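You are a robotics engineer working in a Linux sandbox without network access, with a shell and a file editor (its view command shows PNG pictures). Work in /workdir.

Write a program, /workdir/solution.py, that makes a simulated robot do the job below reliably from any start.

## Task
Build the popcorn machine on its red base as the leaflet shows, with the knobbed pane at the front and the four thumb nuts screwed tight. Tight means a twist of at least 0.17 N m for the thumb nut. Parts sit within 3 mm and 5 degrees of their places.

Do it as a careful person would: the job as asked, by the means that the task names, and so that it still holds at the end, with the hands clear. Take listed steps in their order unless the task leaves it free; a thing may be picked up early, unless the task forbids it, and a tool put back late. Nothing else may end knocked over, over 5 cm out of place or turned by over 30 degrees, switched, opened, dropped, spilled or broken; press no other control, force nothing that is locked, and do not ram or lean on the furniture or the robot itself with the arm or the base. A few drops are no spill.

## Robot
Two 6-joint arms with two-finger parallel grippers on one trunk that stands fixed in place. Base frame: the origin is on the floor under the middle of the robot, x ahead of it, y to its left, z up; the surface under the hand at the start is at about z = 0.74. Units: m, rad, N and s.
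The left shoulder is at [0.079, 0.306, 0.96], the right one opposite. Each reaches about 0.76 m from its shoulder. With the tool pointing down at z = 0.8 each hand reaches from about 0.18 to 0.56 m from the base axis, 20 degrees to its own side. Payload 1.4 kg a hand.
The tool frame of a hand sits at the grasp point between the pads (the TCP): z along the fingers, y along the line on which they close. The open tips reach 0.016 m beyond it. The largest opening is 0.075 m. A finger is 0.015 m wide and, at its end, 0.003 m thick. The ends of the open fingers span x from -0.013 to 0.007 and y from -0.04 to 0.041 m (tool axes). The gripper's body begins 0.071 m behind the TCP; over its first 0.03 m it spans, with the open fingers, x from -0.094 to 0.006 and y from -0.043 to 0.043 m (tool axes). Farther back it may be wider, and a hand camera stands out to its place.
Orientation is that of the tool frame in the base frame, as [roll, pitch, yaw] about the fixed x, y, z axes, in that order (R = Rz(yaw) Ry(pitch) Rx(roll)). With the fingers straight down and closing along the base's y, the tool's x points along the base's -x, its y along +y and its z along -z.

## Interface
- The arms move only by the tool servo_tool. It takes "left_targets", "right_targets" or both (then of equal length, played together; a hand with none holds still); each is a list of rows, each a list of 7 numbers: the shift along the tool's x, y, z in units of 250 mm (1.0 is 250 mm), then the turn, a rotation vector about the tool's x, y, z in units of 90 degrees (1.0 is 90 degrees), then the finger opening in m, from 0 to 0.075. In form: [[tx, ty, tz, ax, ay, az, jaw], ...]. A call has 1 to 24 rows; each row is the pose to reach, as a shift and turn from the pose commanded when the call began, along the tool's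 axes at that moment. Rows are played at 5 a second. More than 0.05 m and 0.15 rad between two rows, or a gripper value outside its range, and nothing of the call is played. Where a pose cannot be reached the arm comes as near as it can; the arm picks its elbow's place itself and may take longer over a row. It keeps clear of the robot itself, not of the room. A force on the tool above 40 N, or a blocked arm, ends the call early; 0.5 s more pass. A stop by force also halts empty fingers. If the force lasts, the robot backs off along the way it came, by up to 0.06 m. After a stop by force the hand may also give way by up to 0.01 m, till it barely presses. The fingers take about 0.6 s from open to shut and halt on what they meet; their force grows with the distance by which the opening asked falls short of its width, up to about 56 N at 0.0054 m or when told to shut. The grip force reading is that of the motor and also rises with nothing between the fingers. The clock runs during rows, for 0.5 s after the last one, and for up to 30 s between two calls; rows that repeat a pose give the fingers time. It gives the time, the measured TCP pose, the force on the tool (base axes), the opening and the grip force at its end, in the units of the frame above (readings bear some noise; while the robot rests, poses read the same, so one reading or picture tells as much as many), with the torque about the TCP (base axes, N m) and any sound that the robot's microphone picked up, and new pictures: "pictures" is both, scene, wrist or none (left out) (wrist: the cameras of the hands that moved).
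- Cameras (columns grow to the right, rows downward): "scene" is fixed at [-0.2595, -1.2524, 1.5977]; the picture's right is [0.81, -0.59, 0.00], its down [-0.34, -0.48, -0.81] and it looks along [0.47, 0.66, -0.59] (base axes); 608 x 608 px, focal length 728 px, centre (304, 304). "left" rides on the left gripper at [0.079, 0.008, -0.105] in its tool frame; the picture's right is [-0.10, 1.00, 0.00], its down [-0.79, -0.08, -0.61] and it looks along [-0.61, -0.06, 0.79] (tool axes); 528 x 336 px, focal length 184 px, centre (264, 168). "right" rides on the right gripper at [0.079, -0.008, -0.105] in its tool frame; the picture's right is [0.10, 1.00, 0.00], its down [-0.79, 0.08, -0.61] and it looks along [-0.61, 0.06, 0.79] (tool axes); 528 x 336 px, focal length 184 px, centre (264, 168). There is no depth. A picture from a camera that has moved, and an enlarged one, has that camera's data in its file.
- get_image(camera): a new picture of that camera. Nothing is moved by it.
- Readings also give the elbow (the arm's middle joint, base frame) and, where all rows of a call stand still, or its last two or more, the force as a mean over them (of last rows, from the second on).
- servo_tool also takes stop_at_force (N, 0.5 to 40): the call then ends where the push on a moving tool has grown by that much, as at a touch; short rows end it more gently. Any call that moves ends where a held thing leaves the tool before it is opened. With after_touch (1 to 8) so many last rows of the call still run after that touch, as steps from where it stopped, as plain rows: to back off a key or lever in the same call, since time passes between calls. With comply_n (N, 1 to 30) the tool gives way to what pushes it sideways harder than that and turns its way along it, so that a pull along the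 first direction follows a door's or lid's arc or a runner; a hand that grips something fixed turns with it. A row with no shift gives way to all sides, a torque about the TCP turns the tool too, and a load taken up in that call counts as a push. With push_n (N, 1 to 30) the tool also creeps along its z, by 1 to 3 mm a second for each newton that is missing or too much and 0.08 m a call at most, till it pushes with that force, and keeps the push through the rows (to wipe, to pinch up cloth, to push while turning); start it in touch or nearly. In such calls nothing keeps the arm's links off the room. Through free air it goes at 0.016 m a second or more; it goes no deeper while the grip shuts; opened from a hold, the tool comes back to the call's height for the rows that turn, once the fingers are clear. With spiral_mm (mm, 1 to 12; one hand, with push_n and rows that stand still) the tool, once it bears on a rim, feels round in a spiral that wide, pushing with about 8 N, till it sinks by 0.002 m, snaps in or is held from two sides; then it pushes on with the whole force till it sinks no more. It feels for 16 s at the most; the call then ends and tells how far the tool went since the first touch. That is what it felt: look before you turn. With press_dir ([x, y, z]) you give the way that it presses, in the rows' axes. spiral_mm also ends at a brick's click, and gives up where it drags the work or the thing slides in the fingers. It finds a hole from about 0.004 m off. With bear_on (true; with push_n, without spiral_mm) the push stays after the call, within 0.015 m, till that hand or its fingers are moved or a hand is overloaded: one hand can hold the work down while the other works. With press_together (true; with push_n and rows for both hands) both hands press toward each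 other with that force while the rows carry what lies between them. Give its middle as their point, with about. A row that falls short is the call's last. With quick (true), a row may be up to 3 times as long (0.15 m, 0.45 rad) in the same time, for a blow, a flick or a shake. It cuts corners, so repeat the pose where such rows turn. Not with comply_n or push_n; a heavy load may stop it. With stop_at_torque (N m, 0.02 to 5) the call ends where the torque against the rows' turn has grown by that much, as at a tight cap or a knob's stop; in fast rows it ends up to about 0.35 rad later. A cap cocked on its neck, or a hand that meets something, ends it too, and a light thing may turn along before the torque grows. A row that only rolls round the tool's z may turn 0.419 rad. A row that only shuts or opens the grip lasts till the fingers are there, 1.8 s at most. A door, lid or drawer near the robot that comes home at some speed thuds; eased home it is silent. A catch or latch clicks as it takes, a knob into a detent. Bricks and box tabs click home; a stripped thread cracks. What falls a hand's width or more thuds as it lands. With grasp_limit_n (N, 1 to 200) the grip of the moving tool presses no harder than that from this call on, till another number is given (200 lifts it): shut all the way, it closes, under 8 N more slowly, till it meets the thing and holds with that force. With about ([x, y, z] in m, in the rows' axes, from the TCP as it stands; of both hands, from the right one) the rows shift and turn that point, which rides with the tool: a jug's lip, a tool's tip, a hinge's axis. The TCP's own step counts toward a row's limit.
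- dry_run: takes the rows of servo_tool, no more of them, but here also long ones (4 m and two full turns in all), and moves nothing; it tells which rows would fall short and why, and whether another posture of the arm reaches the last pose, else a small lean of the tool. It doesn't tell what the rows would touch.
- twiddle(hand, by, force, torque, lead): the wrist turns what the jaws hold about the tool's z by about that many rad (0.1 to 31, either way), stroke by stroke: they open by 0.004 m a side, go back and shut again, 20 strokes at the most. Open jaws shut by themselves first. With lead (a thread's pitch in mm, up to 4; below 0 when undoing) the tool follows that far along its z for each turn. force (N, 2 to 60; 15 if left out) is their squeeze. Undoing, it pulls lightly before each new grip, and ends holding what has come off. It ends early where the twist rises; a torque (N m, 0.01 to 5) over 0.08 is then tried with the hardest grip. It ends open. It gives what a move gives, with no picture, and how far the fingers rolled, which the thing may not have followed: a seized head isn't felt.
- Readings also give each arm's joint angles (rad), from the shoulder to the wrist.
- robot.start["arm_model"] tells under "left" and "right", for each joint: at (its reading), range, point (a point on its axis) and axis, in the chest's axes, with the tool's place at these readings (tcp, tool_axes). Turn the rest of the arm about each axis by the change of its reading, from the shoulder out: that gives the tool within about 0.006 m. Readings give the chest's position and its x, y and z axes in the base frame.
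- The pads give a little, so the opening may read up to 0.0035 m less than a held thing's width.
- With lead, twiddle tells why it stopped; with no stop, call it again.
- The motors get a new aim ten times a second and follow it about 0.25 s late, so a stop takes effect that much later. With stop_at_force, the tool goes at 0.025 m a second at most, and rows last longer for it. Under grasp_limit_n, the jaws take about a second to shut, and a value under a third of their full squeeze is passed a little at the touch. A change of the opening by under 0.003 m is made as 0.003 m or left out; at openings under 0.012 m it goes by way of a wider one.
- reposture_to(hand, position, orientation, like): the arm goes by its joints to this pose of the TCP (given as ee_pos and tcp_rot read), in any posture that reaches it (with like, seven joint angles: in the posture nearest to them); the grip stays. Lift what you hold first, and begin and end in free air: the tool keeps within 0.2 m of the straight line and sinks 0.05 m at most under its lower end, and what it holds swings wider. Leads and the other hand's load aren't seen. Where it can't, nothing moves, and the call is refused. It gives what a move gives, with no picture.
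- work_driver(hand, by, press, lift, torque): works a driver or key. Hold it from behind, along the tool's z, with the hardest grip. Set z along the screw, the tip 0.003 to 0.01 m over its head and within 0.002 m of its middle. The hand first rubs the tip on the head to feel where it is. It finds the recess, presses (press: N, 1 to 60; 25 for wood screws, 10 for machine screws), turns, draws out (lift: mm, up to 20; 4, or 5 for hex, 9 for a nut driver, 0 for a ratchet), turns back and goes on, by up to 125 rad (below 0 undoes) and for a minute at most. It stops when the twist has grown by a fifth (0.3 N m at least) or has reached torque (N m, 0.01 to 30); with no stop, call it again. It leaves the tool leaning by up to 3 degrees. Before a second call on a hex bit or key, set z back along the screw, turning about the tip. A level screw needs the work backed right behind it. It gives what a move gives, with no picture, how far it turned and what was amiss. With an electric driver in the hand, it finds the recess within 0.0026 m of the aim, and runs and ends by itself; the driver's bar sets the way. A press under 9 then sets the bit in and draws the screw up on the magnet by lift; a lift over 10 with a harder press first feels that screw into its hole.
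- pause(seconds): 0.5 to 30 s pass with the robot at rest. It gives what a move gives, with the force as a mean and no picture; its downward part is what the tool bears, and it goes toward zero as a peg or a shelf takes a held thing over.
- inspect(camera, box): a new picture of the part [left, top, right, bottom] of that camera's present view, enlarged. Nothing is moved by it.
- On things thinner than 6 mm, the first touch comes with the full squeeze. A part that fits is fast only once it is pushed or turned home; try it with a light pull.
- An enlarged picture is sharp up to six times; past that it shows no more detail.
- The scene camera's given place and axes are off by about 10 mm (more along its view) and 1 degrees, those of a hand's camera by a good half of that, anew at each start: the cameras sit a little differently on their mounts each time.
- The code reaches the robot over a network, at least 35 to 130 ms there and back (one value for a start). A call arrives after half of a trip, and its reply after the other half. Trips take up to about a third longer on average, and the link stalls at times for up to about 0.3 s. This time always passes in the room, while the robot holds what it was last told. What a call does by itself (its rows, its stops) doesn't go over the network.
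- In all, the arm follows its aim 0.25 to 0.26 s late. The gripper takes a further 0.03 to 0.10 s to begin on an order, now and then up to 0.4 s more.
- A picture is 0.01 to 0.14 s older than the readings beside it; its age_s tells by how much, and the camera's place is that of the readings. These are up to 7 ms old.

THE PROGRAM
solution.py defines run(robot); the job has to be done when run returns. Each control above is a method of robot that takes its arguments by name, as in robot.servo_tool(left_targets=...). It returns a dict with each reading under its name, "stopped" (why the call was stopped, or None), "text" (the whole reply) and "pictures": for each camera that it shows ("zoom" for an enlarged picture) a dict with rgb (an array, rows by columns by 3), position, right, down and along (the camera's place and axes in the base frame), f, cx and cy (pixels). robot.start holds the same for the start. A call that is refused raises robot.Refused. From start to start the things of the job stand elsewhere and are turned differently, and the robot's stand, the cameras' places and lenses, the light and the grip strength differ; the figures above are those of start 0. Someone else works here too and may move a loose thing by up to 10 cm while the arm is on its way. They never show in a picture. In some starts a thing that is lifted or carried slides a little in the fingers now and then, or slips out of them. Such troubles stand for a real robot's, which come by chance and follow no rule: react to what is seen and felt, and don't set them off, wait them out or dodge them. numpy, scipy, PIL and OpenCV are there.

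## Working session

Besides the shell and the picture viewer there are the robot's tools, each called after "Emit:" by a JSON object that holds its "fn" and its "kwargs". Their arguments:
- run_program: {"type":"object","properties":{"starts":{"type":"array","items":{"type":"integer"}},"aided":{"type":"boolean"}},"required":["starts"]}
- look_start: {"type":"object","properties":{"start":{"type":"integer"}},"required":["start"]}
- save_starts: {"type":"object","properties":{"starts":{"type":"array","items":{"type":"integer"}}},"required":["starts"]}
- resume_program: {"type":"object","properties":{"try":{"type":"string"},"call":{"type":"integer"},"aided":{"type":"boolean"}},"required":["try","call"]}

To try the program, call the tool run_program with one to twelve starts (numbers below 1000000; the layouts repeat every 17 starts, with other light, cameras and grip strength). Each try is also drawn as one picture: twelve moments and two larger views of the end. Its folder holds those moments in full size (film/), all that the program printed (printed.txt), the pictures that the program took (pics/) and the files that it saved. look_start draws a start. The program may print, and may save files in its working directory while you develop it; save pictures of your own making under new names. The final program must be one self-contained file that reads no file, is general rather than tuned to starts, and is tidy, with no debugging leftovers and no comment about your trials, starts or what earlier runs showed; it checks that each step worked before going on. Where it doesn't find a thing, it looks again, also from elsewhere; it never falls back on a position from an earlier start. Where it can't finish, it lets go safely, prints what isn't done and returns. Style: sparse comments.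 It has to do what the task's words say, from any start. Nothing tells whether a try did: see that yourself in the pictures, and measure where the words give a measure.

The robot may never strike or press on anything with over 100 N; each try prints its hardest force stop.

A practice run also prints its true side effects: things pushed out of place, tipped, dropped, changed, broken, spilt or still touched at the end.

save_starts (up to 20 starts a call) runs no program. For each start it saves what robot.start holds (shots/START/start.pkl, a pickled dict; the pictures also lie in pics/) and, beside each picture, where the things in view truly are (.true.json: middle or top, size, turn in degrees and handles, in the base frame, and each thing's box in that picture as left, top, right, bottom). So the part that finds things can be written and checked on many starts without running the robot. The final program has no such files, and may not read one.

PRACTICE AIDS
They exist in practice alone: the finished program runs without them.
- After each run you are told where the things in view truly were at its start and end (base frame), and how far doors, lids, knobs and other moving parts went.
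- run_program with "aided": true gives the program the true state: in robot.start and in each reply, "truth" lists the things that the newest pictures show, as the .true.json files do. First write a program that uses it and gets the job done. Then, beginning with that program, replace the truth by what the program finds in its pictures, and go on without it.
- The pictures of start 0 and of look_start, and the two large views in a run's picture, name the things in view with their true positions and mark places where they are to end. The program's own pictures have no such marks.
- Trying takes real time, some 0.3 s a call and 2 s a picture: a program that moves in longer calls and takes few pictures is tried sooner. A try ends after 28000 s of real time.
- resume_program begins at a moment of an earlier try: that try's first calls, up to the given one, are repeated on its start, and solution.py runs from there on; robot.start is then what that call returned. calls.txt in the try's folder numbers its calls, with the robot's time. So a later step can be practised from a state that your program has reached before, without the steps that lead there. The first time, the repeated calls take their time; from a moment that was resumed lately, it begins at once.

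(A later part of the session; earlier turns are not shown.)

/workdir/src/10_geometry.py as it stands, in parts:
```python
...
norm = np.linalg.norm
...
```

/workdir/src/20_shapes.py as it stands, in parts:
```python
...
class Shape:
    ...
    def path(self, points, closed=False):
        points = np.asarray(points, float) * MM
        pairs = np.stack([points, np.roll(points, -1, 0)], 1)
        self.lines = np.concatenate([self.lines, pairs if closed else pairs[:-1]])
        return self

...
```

View /workdir/runs/050_start152/film.png

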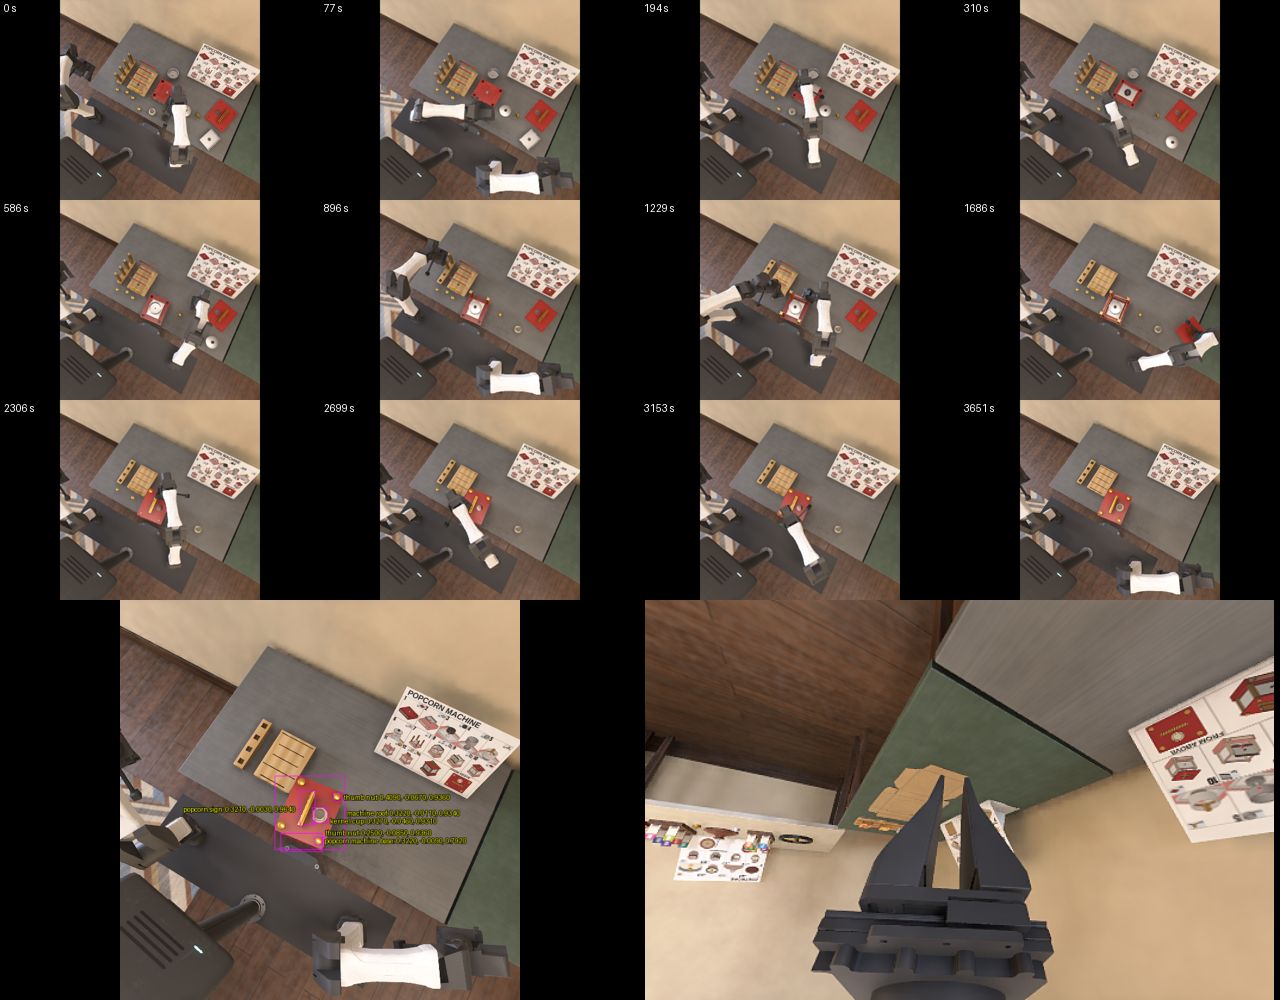

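```bash
cd /workdir && python - <<'E'
import cv2,glob,os,numpy as np
rows=[];ends=[]
for s in range(148,158):
    fs=sorted((int(os.path.basename(f).split('_')[0]),f) for f in glob.glob('runs/050_start%d/pics/*_zoom.png'%s))
    ims=[cv2.resize(cv2.imread(f)[::-1,::-1],(390,248),interpolation=cv2.INTER_AREA) for _,f in (fs[-4],fs[-2])]
    for im in ims: cv2.putText(im,str(s),(3,18),0,.6,(0,255,255),2)
    rows+=ims
    e=cv2.imread('runs/050_start%d/film.png'%s)[600:,120:520].copy() if 0 else cv2.imread(sorted(glob.glob('runs/050_start%d/film/*'%s))[-1])[:,120:520].copy()
    cv2.putText(e,str(s),(3,18),0,.6,(0,255,255),2);ends.append(e)
cv2.imwrite('tmp/ends_close.png',np.vstack([np.hstack(rows[i:i+4]) for i in range(0,20,4)]))
cv2.imwrite('tmp/ends_scene.png',np.vstack([np.hstack(ends[i:i+5]) for i in (0,5)]))
E
cat > tmp/measure.py <<'E'
import numpy as np
# name: x, y, z, yaw from the reply of run 050
D={148:dict(base=[(.393,-.444,.792,-61)],pan=[(.396,-.441,.796,-61)],heater=[(.395,-.442,.8,0)],pot=[(.395,-.442,.835,0)],lid=[(.394,-.442,.868,0)],post=[(.491,-.481,.849,119),(.377,-.544,.849,119),(.414,-.342,.849,-151),(.3,-.404,.849,117)],wide=[(.453,-.412,.854,119)],narrow=[(.357,-.373,.854,-152),(.434,-.513,.854,-151)],knob=[(.334,-.477,.854,-61)],roof=[(.395,-.444,.934,-61)],sign=[(.387,-.449,.964,-61)],cup=[(.426,-.427,.931,0)]),
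149:dict(base=[(.437,-.31,.792,52)],pan=[(.434,-.307,.796,52)],heater=[(.434,-.308,.8,0)],pot=[(.434,-.308,.835,0)],lid=[(.433,-.308,.868,0)],post=[(.535,-.285,.849,141),(.437,-.411,.849,142),(.432,-.205,.849,-130),(.334,-.331,.849,140)],wide=[(.383,-.268,.854,-128)],narrow=[(.385,-.372,.854,142),(.484,-.245,.854,142)],knob=[(.491,-.352,.854,52)],roof=[(.435,-.309,.934,53)],sign=[(.443,-.314,.964,52)]),
150:dict(base=[(.413,-.395,.792,-151)],pan=[(.414,-.396,.796,-151)],pot=[(.415,-.397,.835,0)],lid=[(.416,-.398,.868,0)],post=[(.516,-.415,.849,-152),(.452,-.302,.849,-151),(.376,-.493,.849,118),(.313,-.379,.849,117)],wide=[(.446,-.454,.854,-151)],narrow=[(.344,-.436,.854,119),(.484,-.359,.854,120)],knob=[(.379,-.335,.854,-151)],roof=[(.415,-.397,.934,-151)],sign=[(.41,-.389,.964,-151)],cup=[(.434,-.429,.931,0)],nut=[(.313,-.379,.936,0)]),
151:dict(base=[(.415,-.325,.792,-142)],pan=[(.417,-.326,.796,-142)],heater=[(.416,-.328,.8,0)],pot=[(.417,-.328,.835,0)],lid=[(.417,-.329,.868,0)],post=[(.519,-.33,.849,-143),(.44,-.227,.849,-142),(.393,-.428,.849,-144),(.313,-.325,.849,-144)],wide=[(.457,-.379,.854,-142)],narrow=[(.354,-.377,.854,128),(.48,-.278,.854,128)],knob=[(.373,-.272,.854,-142)],roof=[(.418,-.328,.934,-142)],sign=[(.412,-.319,.964,-142)]),
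152:dict(base=[(.322,-.009,.792,-173)],pan=[(.323,-.012,.796,6)],pot=[(.322,-.011,.835,0)],lid=[(.323,-.011,.868,0)],post=[(.395,.062,.849,-174),(.235,.044,.849,-84),(.25,-.085,.849,-175)],wide=[(.329,-.076,.854,-173)],narrow=[(.243,-.021,.854,-83),(.401,-.002,.854,-83)],knob=[(.315,.059,.854,-173)],roof=[(.322,-.011,.934,-173)],sign=[(.321,-.003,.964,-173)],cup=[(.327,-.046,.931,0)],nut=[(.25,-.085,.936,0),(.409,-.067,.936,0)]),
153:dict(base=[(.422,-.321,.792,-140)],pan=[(.424,-.322,.796,40)],heater=[(.425,-.323,.8,0)],pot=[(.424,-.324,.835,0)],lid=[(.425,-.325,.868,0)],post=[(.527,-.321,.849,-141),(.443,-.222,.849,-140),(.405,-.425,.849,-141),(.321,-.326,.849,129)],wide=[(.466,-.373,.854,-139)],narrow=[(.363,-.375,.854,131),(.485,-.272,.854,131)],knob=[(.378,-.27,.854,-140)],roof=[(.423,-.324,.934,-139)],sign=[(.416,-.317,.964,-139)],cup=[(.449,-.352,.931,0)]),
154:dict(base=[(.398,-.144,.792,161)],pan=[(.397,-.148,.796,-19)],heater=[(.397,-.146,.8,0)],pot=[(.397,-.147,.835,0)],lid=[(.397,-.148,.868,0)],post=[(.3,-.182,.849,159),(.494,-.111,.849,160),(.451,-.234,.849,160),(.343,-.059,.849,-110)],wide=[(.375,-.208,.854,161)],narrow=[(.321,-.121,.854,-109),(.472,-.172,.854,-109)],knob=[(.42,-.08,.854,161)],roof=[(.396,-.147,.934,161)],sign=[(.4,-.138,.964,161)]),
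155:dict(base=[(.403,-.345,.792,-141)],pan=[(.405,-.346,.796,39)],pot=[(.405,-.347,.835,0)],lid=[(.405,-.348,.868,0)],post=[(.508,-.348,.849,127),(.426,-.247,.849,-142),(.383,-.448,.849,-143),(.302,-.347,.849,127)],wide=[(.446,-.397,.854,-141)],narrow=[(.343,-.397,.854,129),(.467,-.297,.854,129)],knob=[(.36,-.292,.854,-141)],roof=[(.406,-.347,.934,-141)],sign=[(.4,-.339,.964,-141)],cup=[(.427,-.375,.931,0)],nut=[(.383,-.448,.936,0)]),
156:dict(base=[(.386,-.301,.792,-131)],pan=[(.389,-.302,.796,49)],pot=[(.389,-.303,.835,0)],lid=[(.389,-.303,.868,0)],post=[(.49,-.286,.849,138),(.392,-.2,.849,-133),(.385,-.406,.849,138),(.287,-.321,.849,138)],wide=[(.438,-.346,.854,-130)],narrow=[(.337,-.364,.854,140),(.441,-.243,.854,139)],knob=[(.335,-.257,.854,-131)],roof=[(.39,-.304,.934,-131)],sign=[(.382,-.297,.964,-131)],cup=[(.418,-.328,.931,0)],nut=[(.392,-.2,.936,0)]),
157:dict(base=[(.409,-.205,.792,-122)],pan=[(.412,-.206,.796,58)],heater=[(.413,-.206,.8,0)],pot=[(.412,-.206,.835,0)],lid=[(.411,-.207,.868,0)],post=[(.509,-.173,.849,-122),(.399,-.105,.849,-122),(.425,-.309,.849,148),(.314,-.241,.849,-123)],wide=[(.467,-.241,.854,-122)],narrow=[(.369,-.275,.854,149),(.454,-.139,.854,149)],knob=[(.351,-.17,.854,-122)],roof=[(.41,-.207,.934,-122)],sign=[(.402,-.201,.964,-122)])}
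C=[(i*80,j*65) for i in(1,-1) for j in(1,-1)]
# the knob shifts the pane's box middle by 6 mm (474 against 480 in the rack); the base's front button shifts its box middle
G=dict(pan=([(0,0)],.796,180),heater=([(0,0)],.8,0),pot=([(0,0)],.835,0),lid=([(0,0)],.868,0),post=(C,.849,90),wide=([(0,65)],.854,180),narrow=([(80,0),(-80,0)],.854,90),knob=([(0,-71)],.854,360),roof=([(0,0)],.934,360),sign=([(0,-10)],.964,360),cup=([(0,36)],.931,0),nut=(C,.936,0))
def local(d,p):
    b=d['base'][0];a=np.radians(b[3]);R=np.array([[np.cos(a),np.sin(a)],[-np.sin(a),np.cos(a)]]);return R@(np.array(p[:2])-b[:2])*1000
off=np.mean([local(d,p) for d in D.values() for n in('pan','heater','pot','narrow') for p in d.get(n,[])],0);print('axis from box middle',off.round(1))
for s,d in D.items():
    r=[]
    for n,(spots,z,per) in G.items():
        for p in d.get(n,[]):
            e=np.linalg.norm(local(d,p)-off-np.array(spots),axis=1).min();y=abs((p[3]-d['base'][0][3]+per/2)%per-per/2) if per else 0
            r.append((np.hypot(e,(p[2]-z)*1000),y,n))
    print(s,len(r),'parts; worst %.1f mm (%s), %d deg'%(max(r)[0],max(r)[2],max(x[1] for x in r)))
E
python tmp/measure.py; cat src/79_screwing.py
```

```text
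axis from box middle [-0.2  3. ]
148 15 parts; worst 2.3 mm (cup), 2 deg
149 14 parts; worst 1.5 mm (lid), 2 deg
150 15 parts; worst 1.9 mm (cup), 2 deg
151 14 parts; worst 1.7 mm (lid), 2 deg
152 15 parts; worst 1.7 mm (cup), 2 deg
153 15 parts; worst 2.2 mm (sign), 1 deg
154 14 parts; worst 1.3 mm (narrow), 2 deg
155 15 parts; worst 1.3 mm (sign), 2 deg
156 15 parts; worst 2.9 mm (cup), 2 deg
157 14 parts; worst 1.7 mm (roof), 1 deg


# ---------------------------------------------------------------- the thumb nuts

TIGHT = 0.32
WRIST_FRICTION = 0.11
NUT_OPENING = 0.037
RUN_DOWN = 4.5


class Screwing(Fitting):
    """Starts the thumb nuts on their studs and tightens them."""

    def stroke(self, goal, tilt):
        """The longest run of tool poses, at this tilt, that turns a nut at this goal clockwise."""
        place, arm = (self.base.pose() @ goal)[:3, 3], self.right
        tools = astride(place + 0.0205 * Z, bearing(arm, place) - degrees(-150, 150, 7.5), np.full(41, tilt))
        free = self.effort(arm, up(np.array([0, 0.03]))[None] @ tools[:, None]) < 1.0
        free[free] = np.isfinite(self.crowding(arm, up(0.002) @ tools[free][:, None], NUT_OPENING, self.named('nut')))
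        return max((tools[i:j] for i, j in np.flatnonzero(np.diff(np.r_[0, free, 0])).reshape(-1, 2)), key=len, default=tools[:0])[:24]

    def stroke_costs(self, goal):
        """For each grip on a nut, how short a stroke it allows."""
        lengths = np.array([len(self.stroke(goal, tilt)) for tilt in TILTS])
        log('strokes', lengths)
        costs = np.where(lengths > 6, 1.2 * (1 - lengths / max(lengths.max(), 1)) + 0.5 * (TILTS > 0.65), np.inf)
        return np.resize(costs, len(KINDS['nut'].grips))

    def on_stud(self, height):
        self.sight(self.right.held)
        offset = diff(self.where(), self.mates[-1].local)
        log('  PROBE', offset[:3] * 1000)
        return norm(offset[:2]) < 0.003 and offset[2] < height

    def start_nut(self, goal, depth):
        """Set the held nut on its stud and give it a first turn."""
        arm, nut, stud = self.right, self.right.held, self.mates[-1]
        tools = self.stroke(goal, np.arccos(-nut.grip[2, 2]) * -np.sign(nut.grip[2, 0]))
        if len(tools) < 5:
            raise Trouble('there is no room to turn the nut')
        poses = goal @ spun(yaw_of(inv(self.base.pose() @ goal) @ tools @ inv(nut.grip)))
        self.approach(up(depth) @ poses[0], depth)
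        for _ in range(5):
            over = self.hover(up(depth + 0.003) @ poses[0], tolerance=0.0015)
            self.settle(up(stud.local[2, 3] + depth - over[2, 3]) @ over, 0.0015)
            if self.on_stud(depth - 0.001):
                break
            self.bear(between(self.where(), up(0.002) @ over, 4))
            if self.on_stud(depth + 0.0005):
                break
        else:
            raise Trouble('the nut missed its stud')
        poses = up(-0.001) @ pose(self.where()[:3, 3] - goal[:3, 3]) @ poses
        self.rest(self.left)
        arm.grip(0, 2, grasp_limit_n=15)
        self.bear(poses, -2.5 * Z)
        log('  nut turned', diff(self.where(), goal)[:3] * 1000, arm.torque)
        self.let_go(arm, self.base)
        nut.turns = len(poses) / 48

    def pinch(self, nut, squeeze):
        self.right.grip(0, 2, grasp_limit_n=squeeze)
        if not nut.kind.least < self.right.gap < nut.kind.width + 0.004:
            self.right.grip(NUT_OPENING)
            raise Lost(nut)

    def twist(self, T, place):
        """The torque that resists the right hand, at T, about the upright through a place."""
        return self.right.torque[2] + np.cross(T[:3, 3] - place, self.right.load)[2] - WRIST_FRICTION

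    def wring(self, tools, place):
        """Turn on in small steps, feeling the twist; True once it is enough."""
        arm, angle, twists = self.right, 0.0, [0, 0]
        while angle < 0.13 * (len(tools) - 1) and arm.gap > KINDS['nut'].least:
            T = about(place, -angle * Z) @ tools[0]
            arm.steer([T] * 2, -0.7 * Z)
            twists.append(self.twist(T, place))
            twist = np.mean(twists[-3:])
            log('   wring', round(angle * 1000), round(-diff(arm.pose(), tools[0])[5] * 1000), round(arm.torque[2], 2), round(twists[-1], 2), diff(arm.pose(), T)[:3] * 1000, round(arm.gap * 1000, 1))
            if twist > TIGHT or (angle > 0.4 and twist < 0.05):
                return twist > TIGHT
            angle += min((TIGHT - twist) / 7 + 0.01, 0.035)
        return False

    def tighten(self, nut, goal):
        """Run the nut down with a light grip till it binds, then wring it with a hard one."""
        arm, lengths = self.right, [len(self.stroke(goal, tilt)) - 8 * abs(tilt) for tilt in TILTS[:-1]]
        seat = pose(self.lean(goal[:3, 3])) @ goal
        tools, place = self.stroke(seat, TILTS[np.argmax(lengths)]), (self.base.pose() @ seat)[:3, 3]
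        self.rest(self.left)
        arm.jaw = NUT_OPENING
        self.travel(arm, arm.joints(up(0.03) @ tools[0])[0])
        binds = bound = tight = False
        for _ in range(int(12 * 48 / len(tools))):
            if norm(diff(arm.pose(), tools[0])[:3]) > 0.002:
                arm.reach(tools[0], 0.002, 0.006)
            self.pinch(nut, 200 if binds else 14)
            if binds:
                tight, bound, binds = self.wring(tools, place), True, False
            else:
                binds = not arm.steer(tools[1:], -0.7 * Z, stop_at_torque=0.1) or self.twist(tools[-1], place) > 0.1
                log('  stroke', _, len(tools), round(arm.torque[2], 2), round(arm.gap * 1000, 1), diff(arm.pose(), tools[-1]) * 1000)
            done = norm(diff(tools, arm.pose())[:, 3:], axis=1).argmin()
            nut.turns += done / 48
            arm.grip(NUT_OPENING, 3)
            if tight:
                break
            arm.steer(tools[done::-1])
        arm.line(up(0.03) @ arm.pose())
        nut.local = up(0.003 * (not bound)) @ seat
        log('turns', nut.turns, tight)
        if not tight:
            nut.turns *= bound
            raise Trouble('the nut did not come tight')
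```

View /workdir/tmp/ends_close.png

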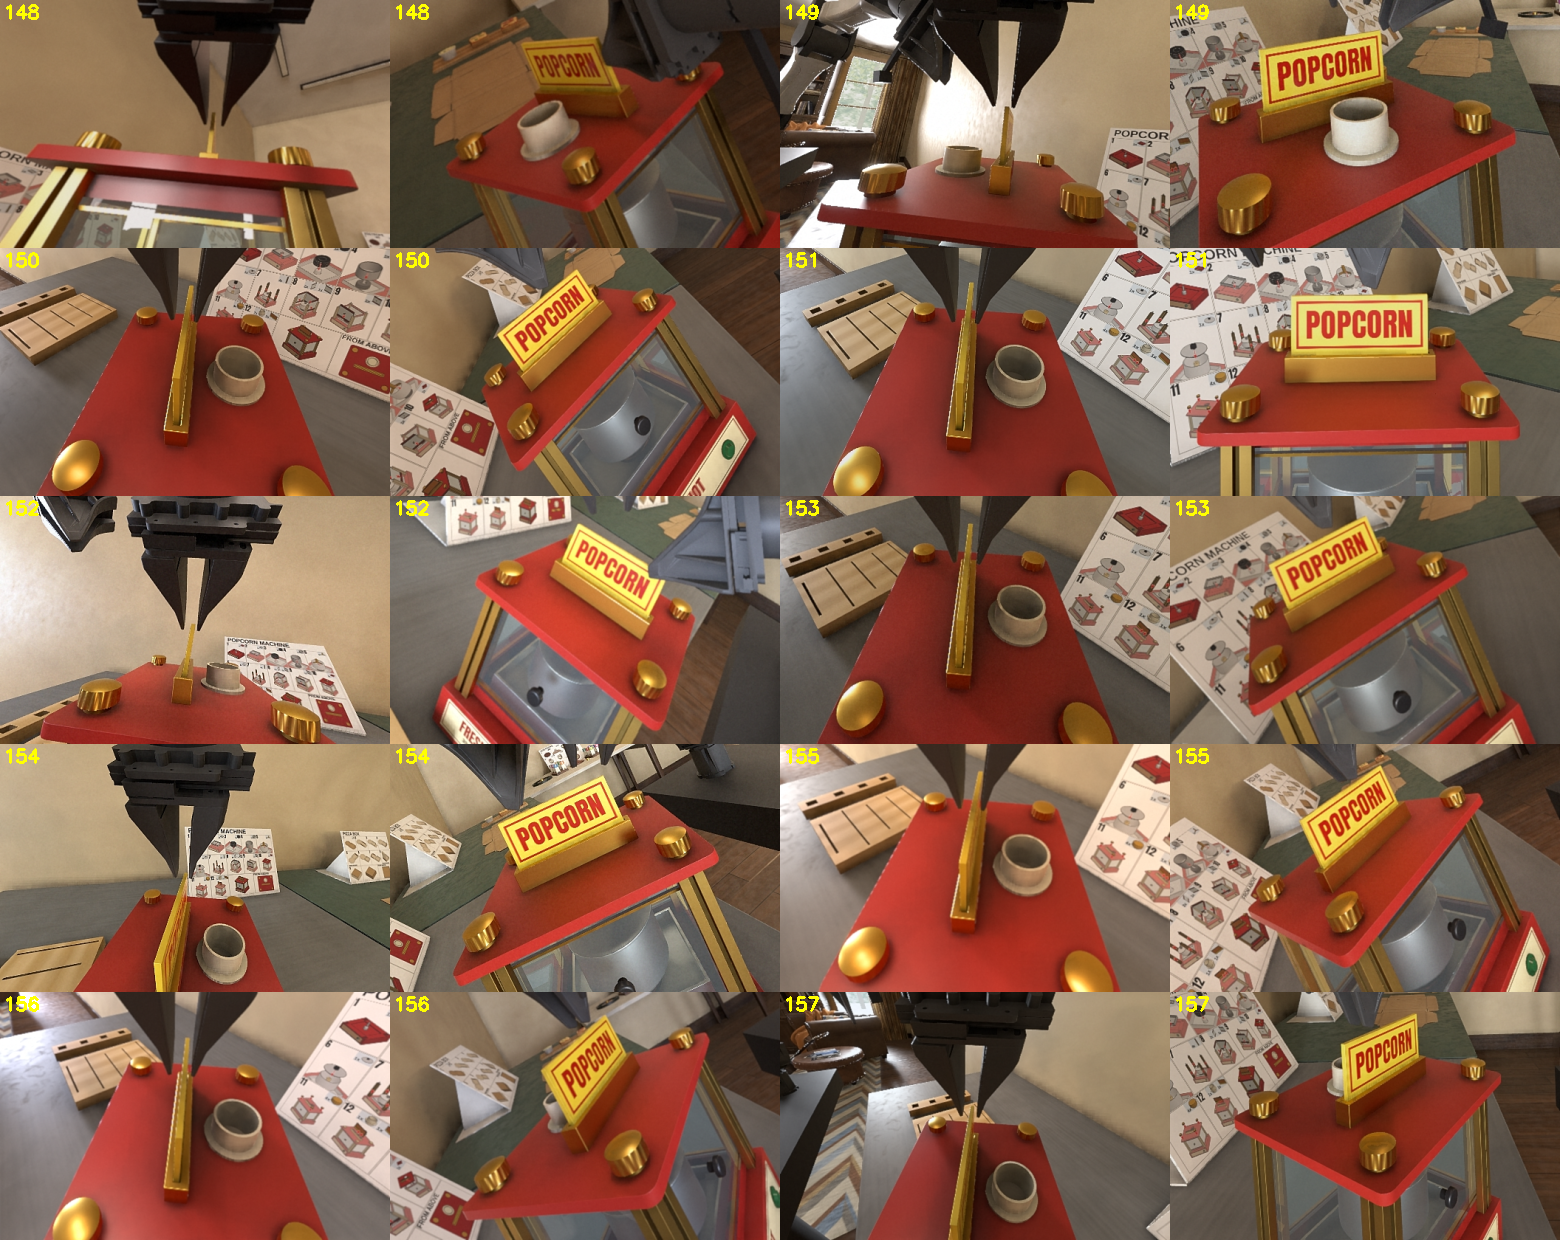

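View /workdir/tmp/ends_scene.png

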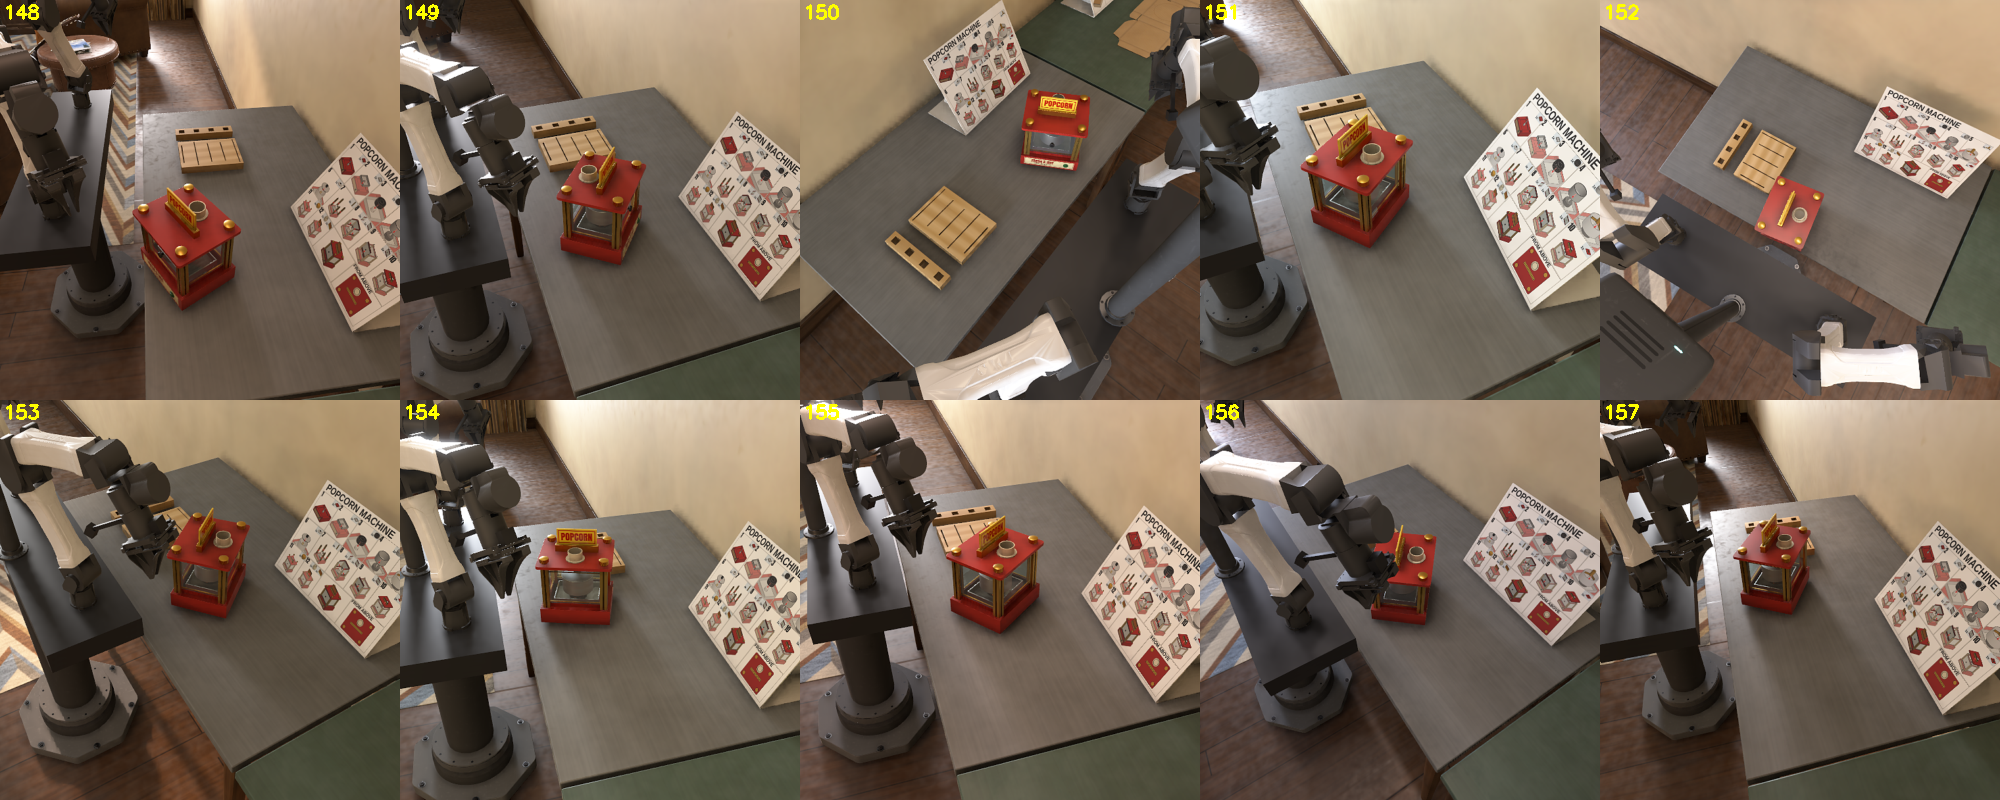

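```bash
cd /workdir && python - <<'E'
import cv2,glob,os,numpy as np
rows=[]
for s in range(148,158):
    run='runs/050_start%d'%s
    calls=[l.split() for l in open(run+'/calls.txt')]
    ins=[i for i,c in enumerate(calls) if 'inspect' in c]
    fs=[f for _,f in sorted((int(os.path.basename(f).split('_')[0]),f) for f in glob.glob(run+'/pics/*_zoom.png'))]
    S=set(ins);last=-999;found=[]
    for j,i in enumerate(ins):
        t=float(calls[i][1])
        if i-1 not in S and i+1 in S and i+2 not in S and t>100:
            if t-last>60: found.append((j,t))
            last=t
    print(s,len(ins),len(fs),[(os.path.basename(fs[j]).split('_')[0],t) for j,t in found])
    for j,t in found:
        ims=[]
        for k in range(j-4,j+2):
            im=cv2.resize(cv2.imread(fs[k])[::-1,::-1],(260,165),interpolation=cv2.INTER_AREA);cv2.putText(im,'%d %ss'%(s,calls[ins[k]][1]),(3,14),0,.5,(0,255,255),2);ims.append(im)
        rows.append(np.hstack(ims))
h=(len(rows)+1)//2
cv2.imwrite('tmp/set_a.png',np.vstack(rows[:h]));cv2.imwrite('tmp/set_b.png',np.vstack(rows[h:]))
E
```

```text
148 549 549 [('1802', 2889.7)]
149 536 536 [('157', 192.6)]
150 483 483 [('1456', 2335.3)]
151 481 481 [('1715', 2878.6)]
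152 597 597 [('427', 546.3)]
153 506 506 []
154 514 514 [('654', 844.2)]
155 513 513 [('1611', 2695.4)]
156 495 495 [('156', 190.3)]
157 472 472 [('1333', 2056.0)]
```

View /workdir/tmp/set_a.png

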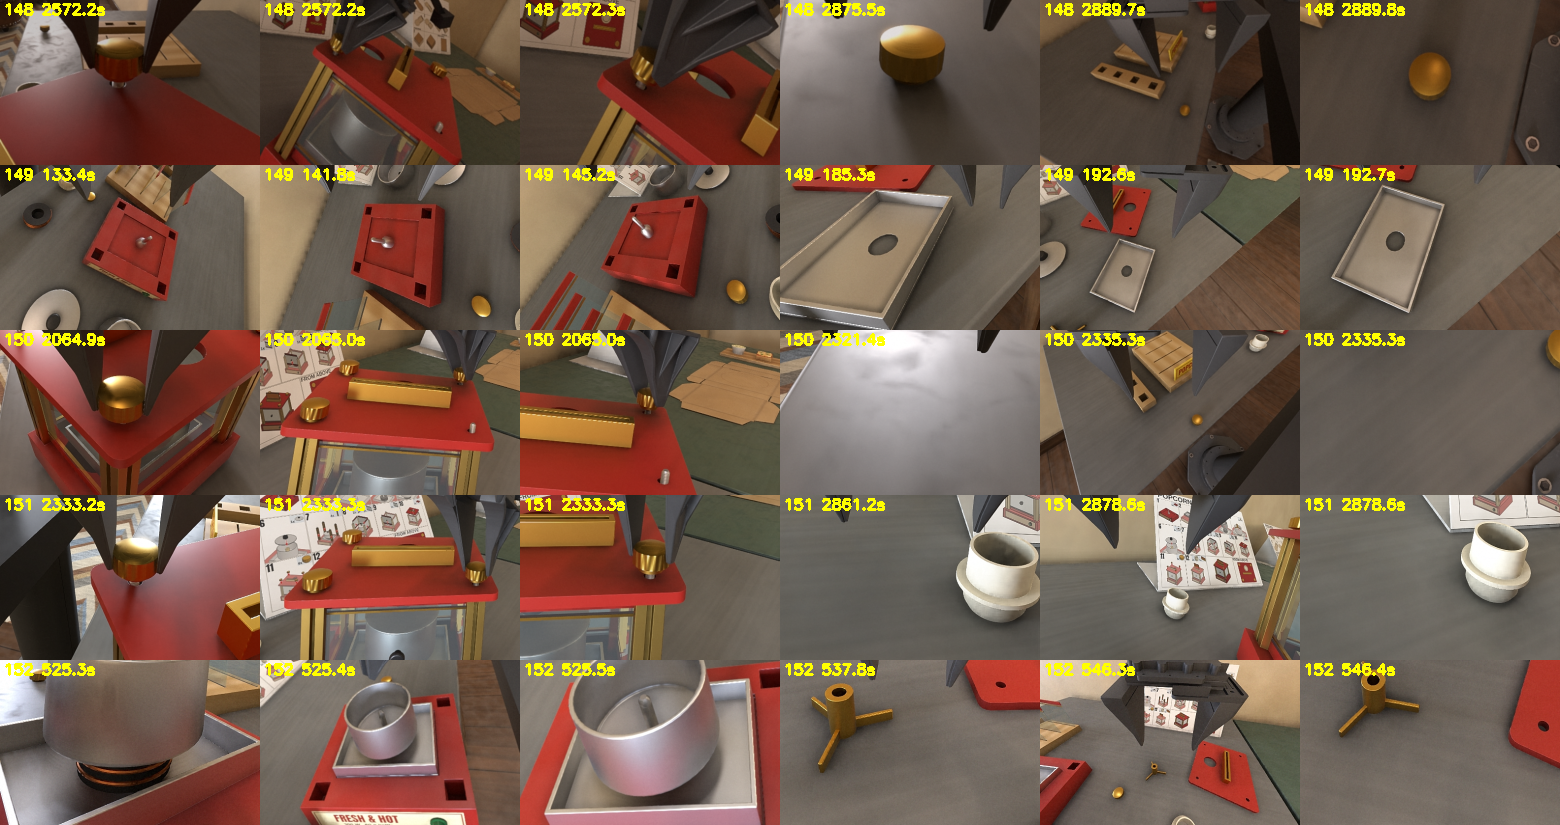

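View /workdir/tmp/set_b.png

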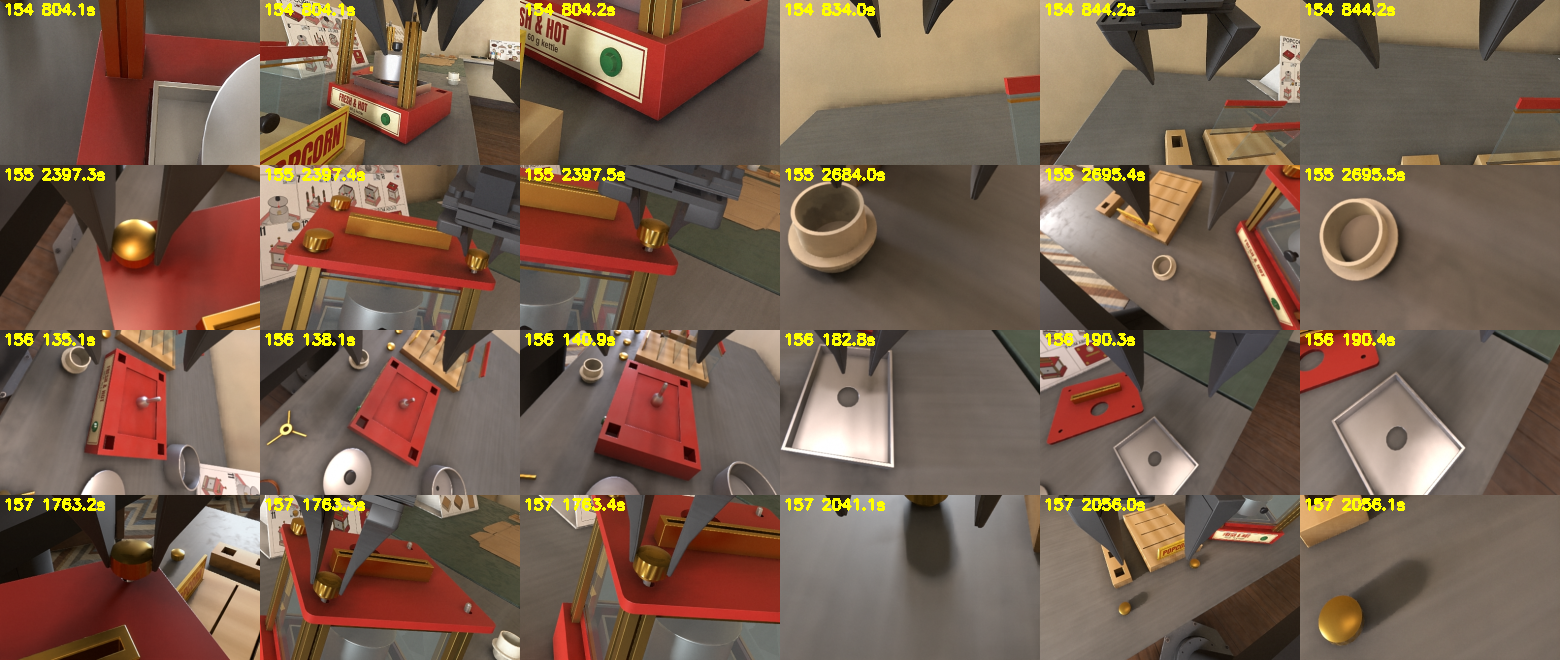

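```bash
cd /workdir && python - <<'E'
import cv2,glob,os,numpy as np
def sheet(s,a,b,out,most=36):
    run='runs/050_start%d'%s
    calls=[l.split() for l in open(run+'/calls.txt') if 'inspect' in l]
    fs=[f for _,f in sorted((int(os.path.basename(f).split('_')[0]),f) for f in glob.glob(run+'/pics/*_zoom.png'))]
    pick=[];last=-9
    for c,f in zip(calls,fs):
        t=float(c[1])
        if a<=t<=b and t-last>1.5: pick.append((t,f));last=t
    pick=[pick[i] for i in np.unique(np.linspace(0,len(pick)-1,most).astype(int))];ims=[]
    for t,f in pick:
        im=cv2.resize(cv2.imread(f)[::-1,::-1],(260,165),interpolation=cv2.INTER_AREA);cv2.putText(im,'%d %.0fs'%(s,t),(3,14),0,.5,(0,255,255),2);ims.append(im)
    ims+=[0*ims[0]]*(-len(ims)%6);cv2.imwrite(out,np.vstack([np.hstack(ims[i:i+6]) for i in range(0,len(ims),6)]))
sheet(154,540,940,'tmp/s154.png',48);sheet(152,3200,3651,'tmp/s152.png')
E
```

```text
(no output)
```

View /workdir/tmp/s154.png

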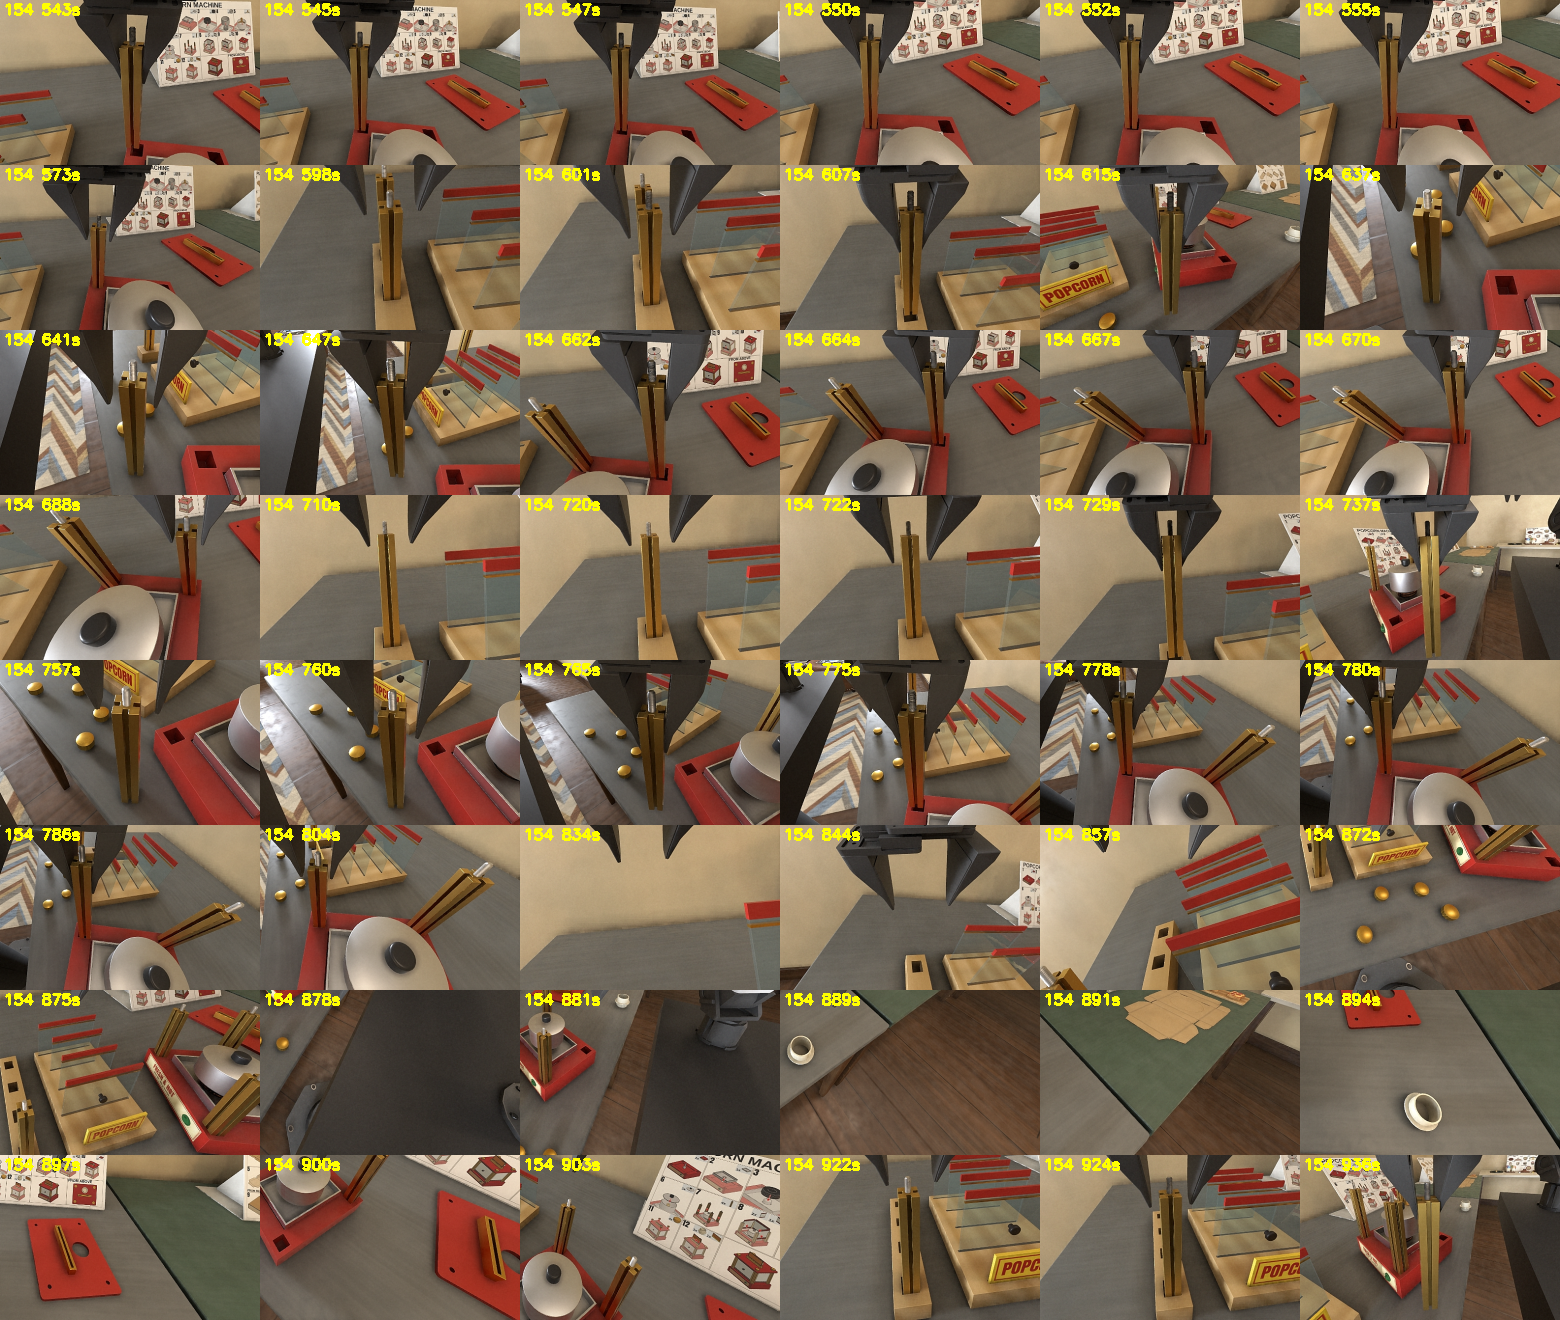

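View /workdir/tmp/s152.png

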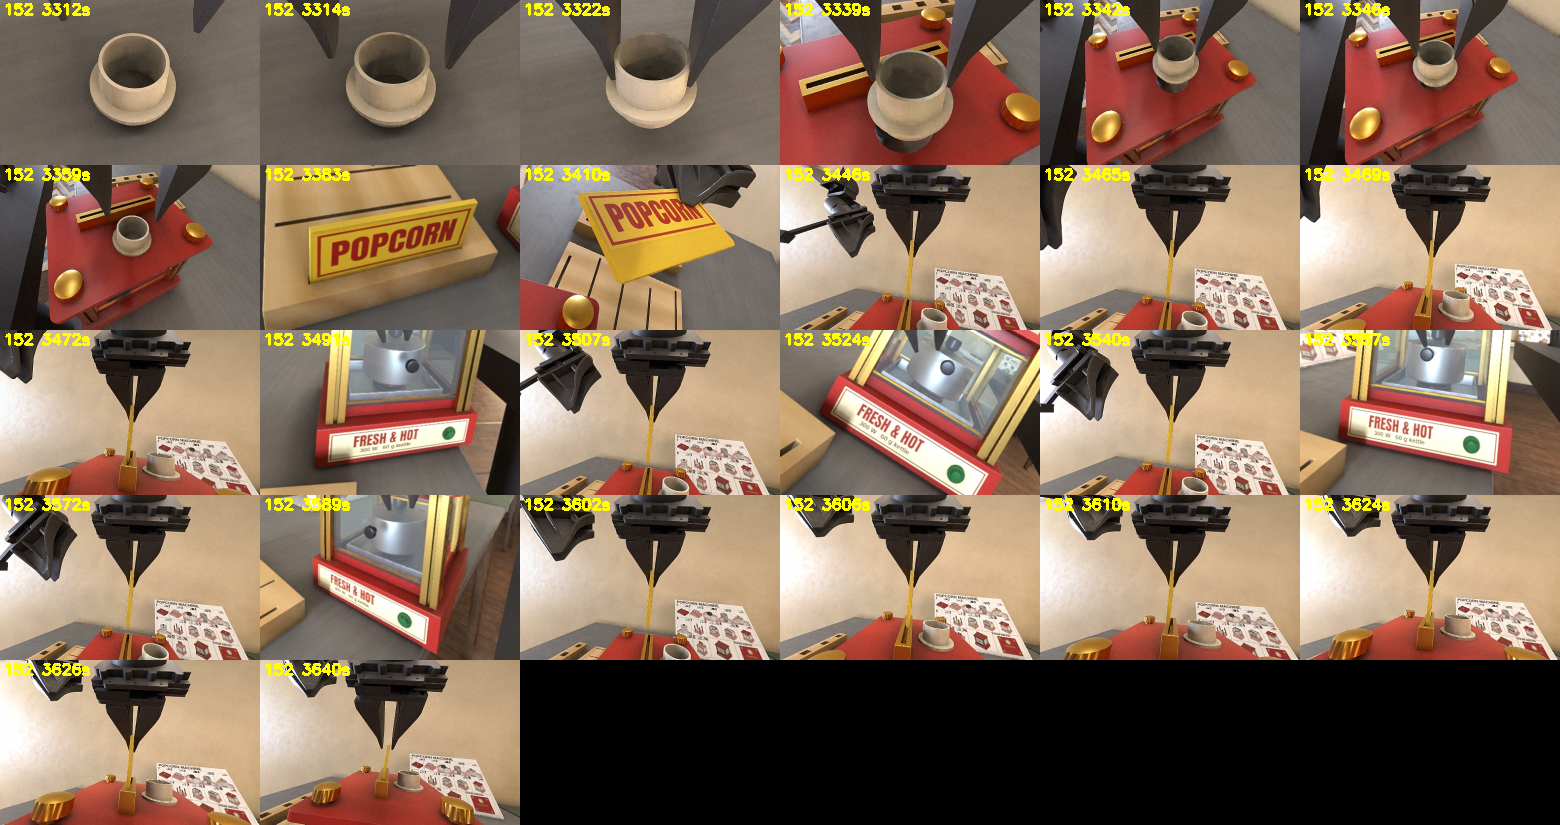

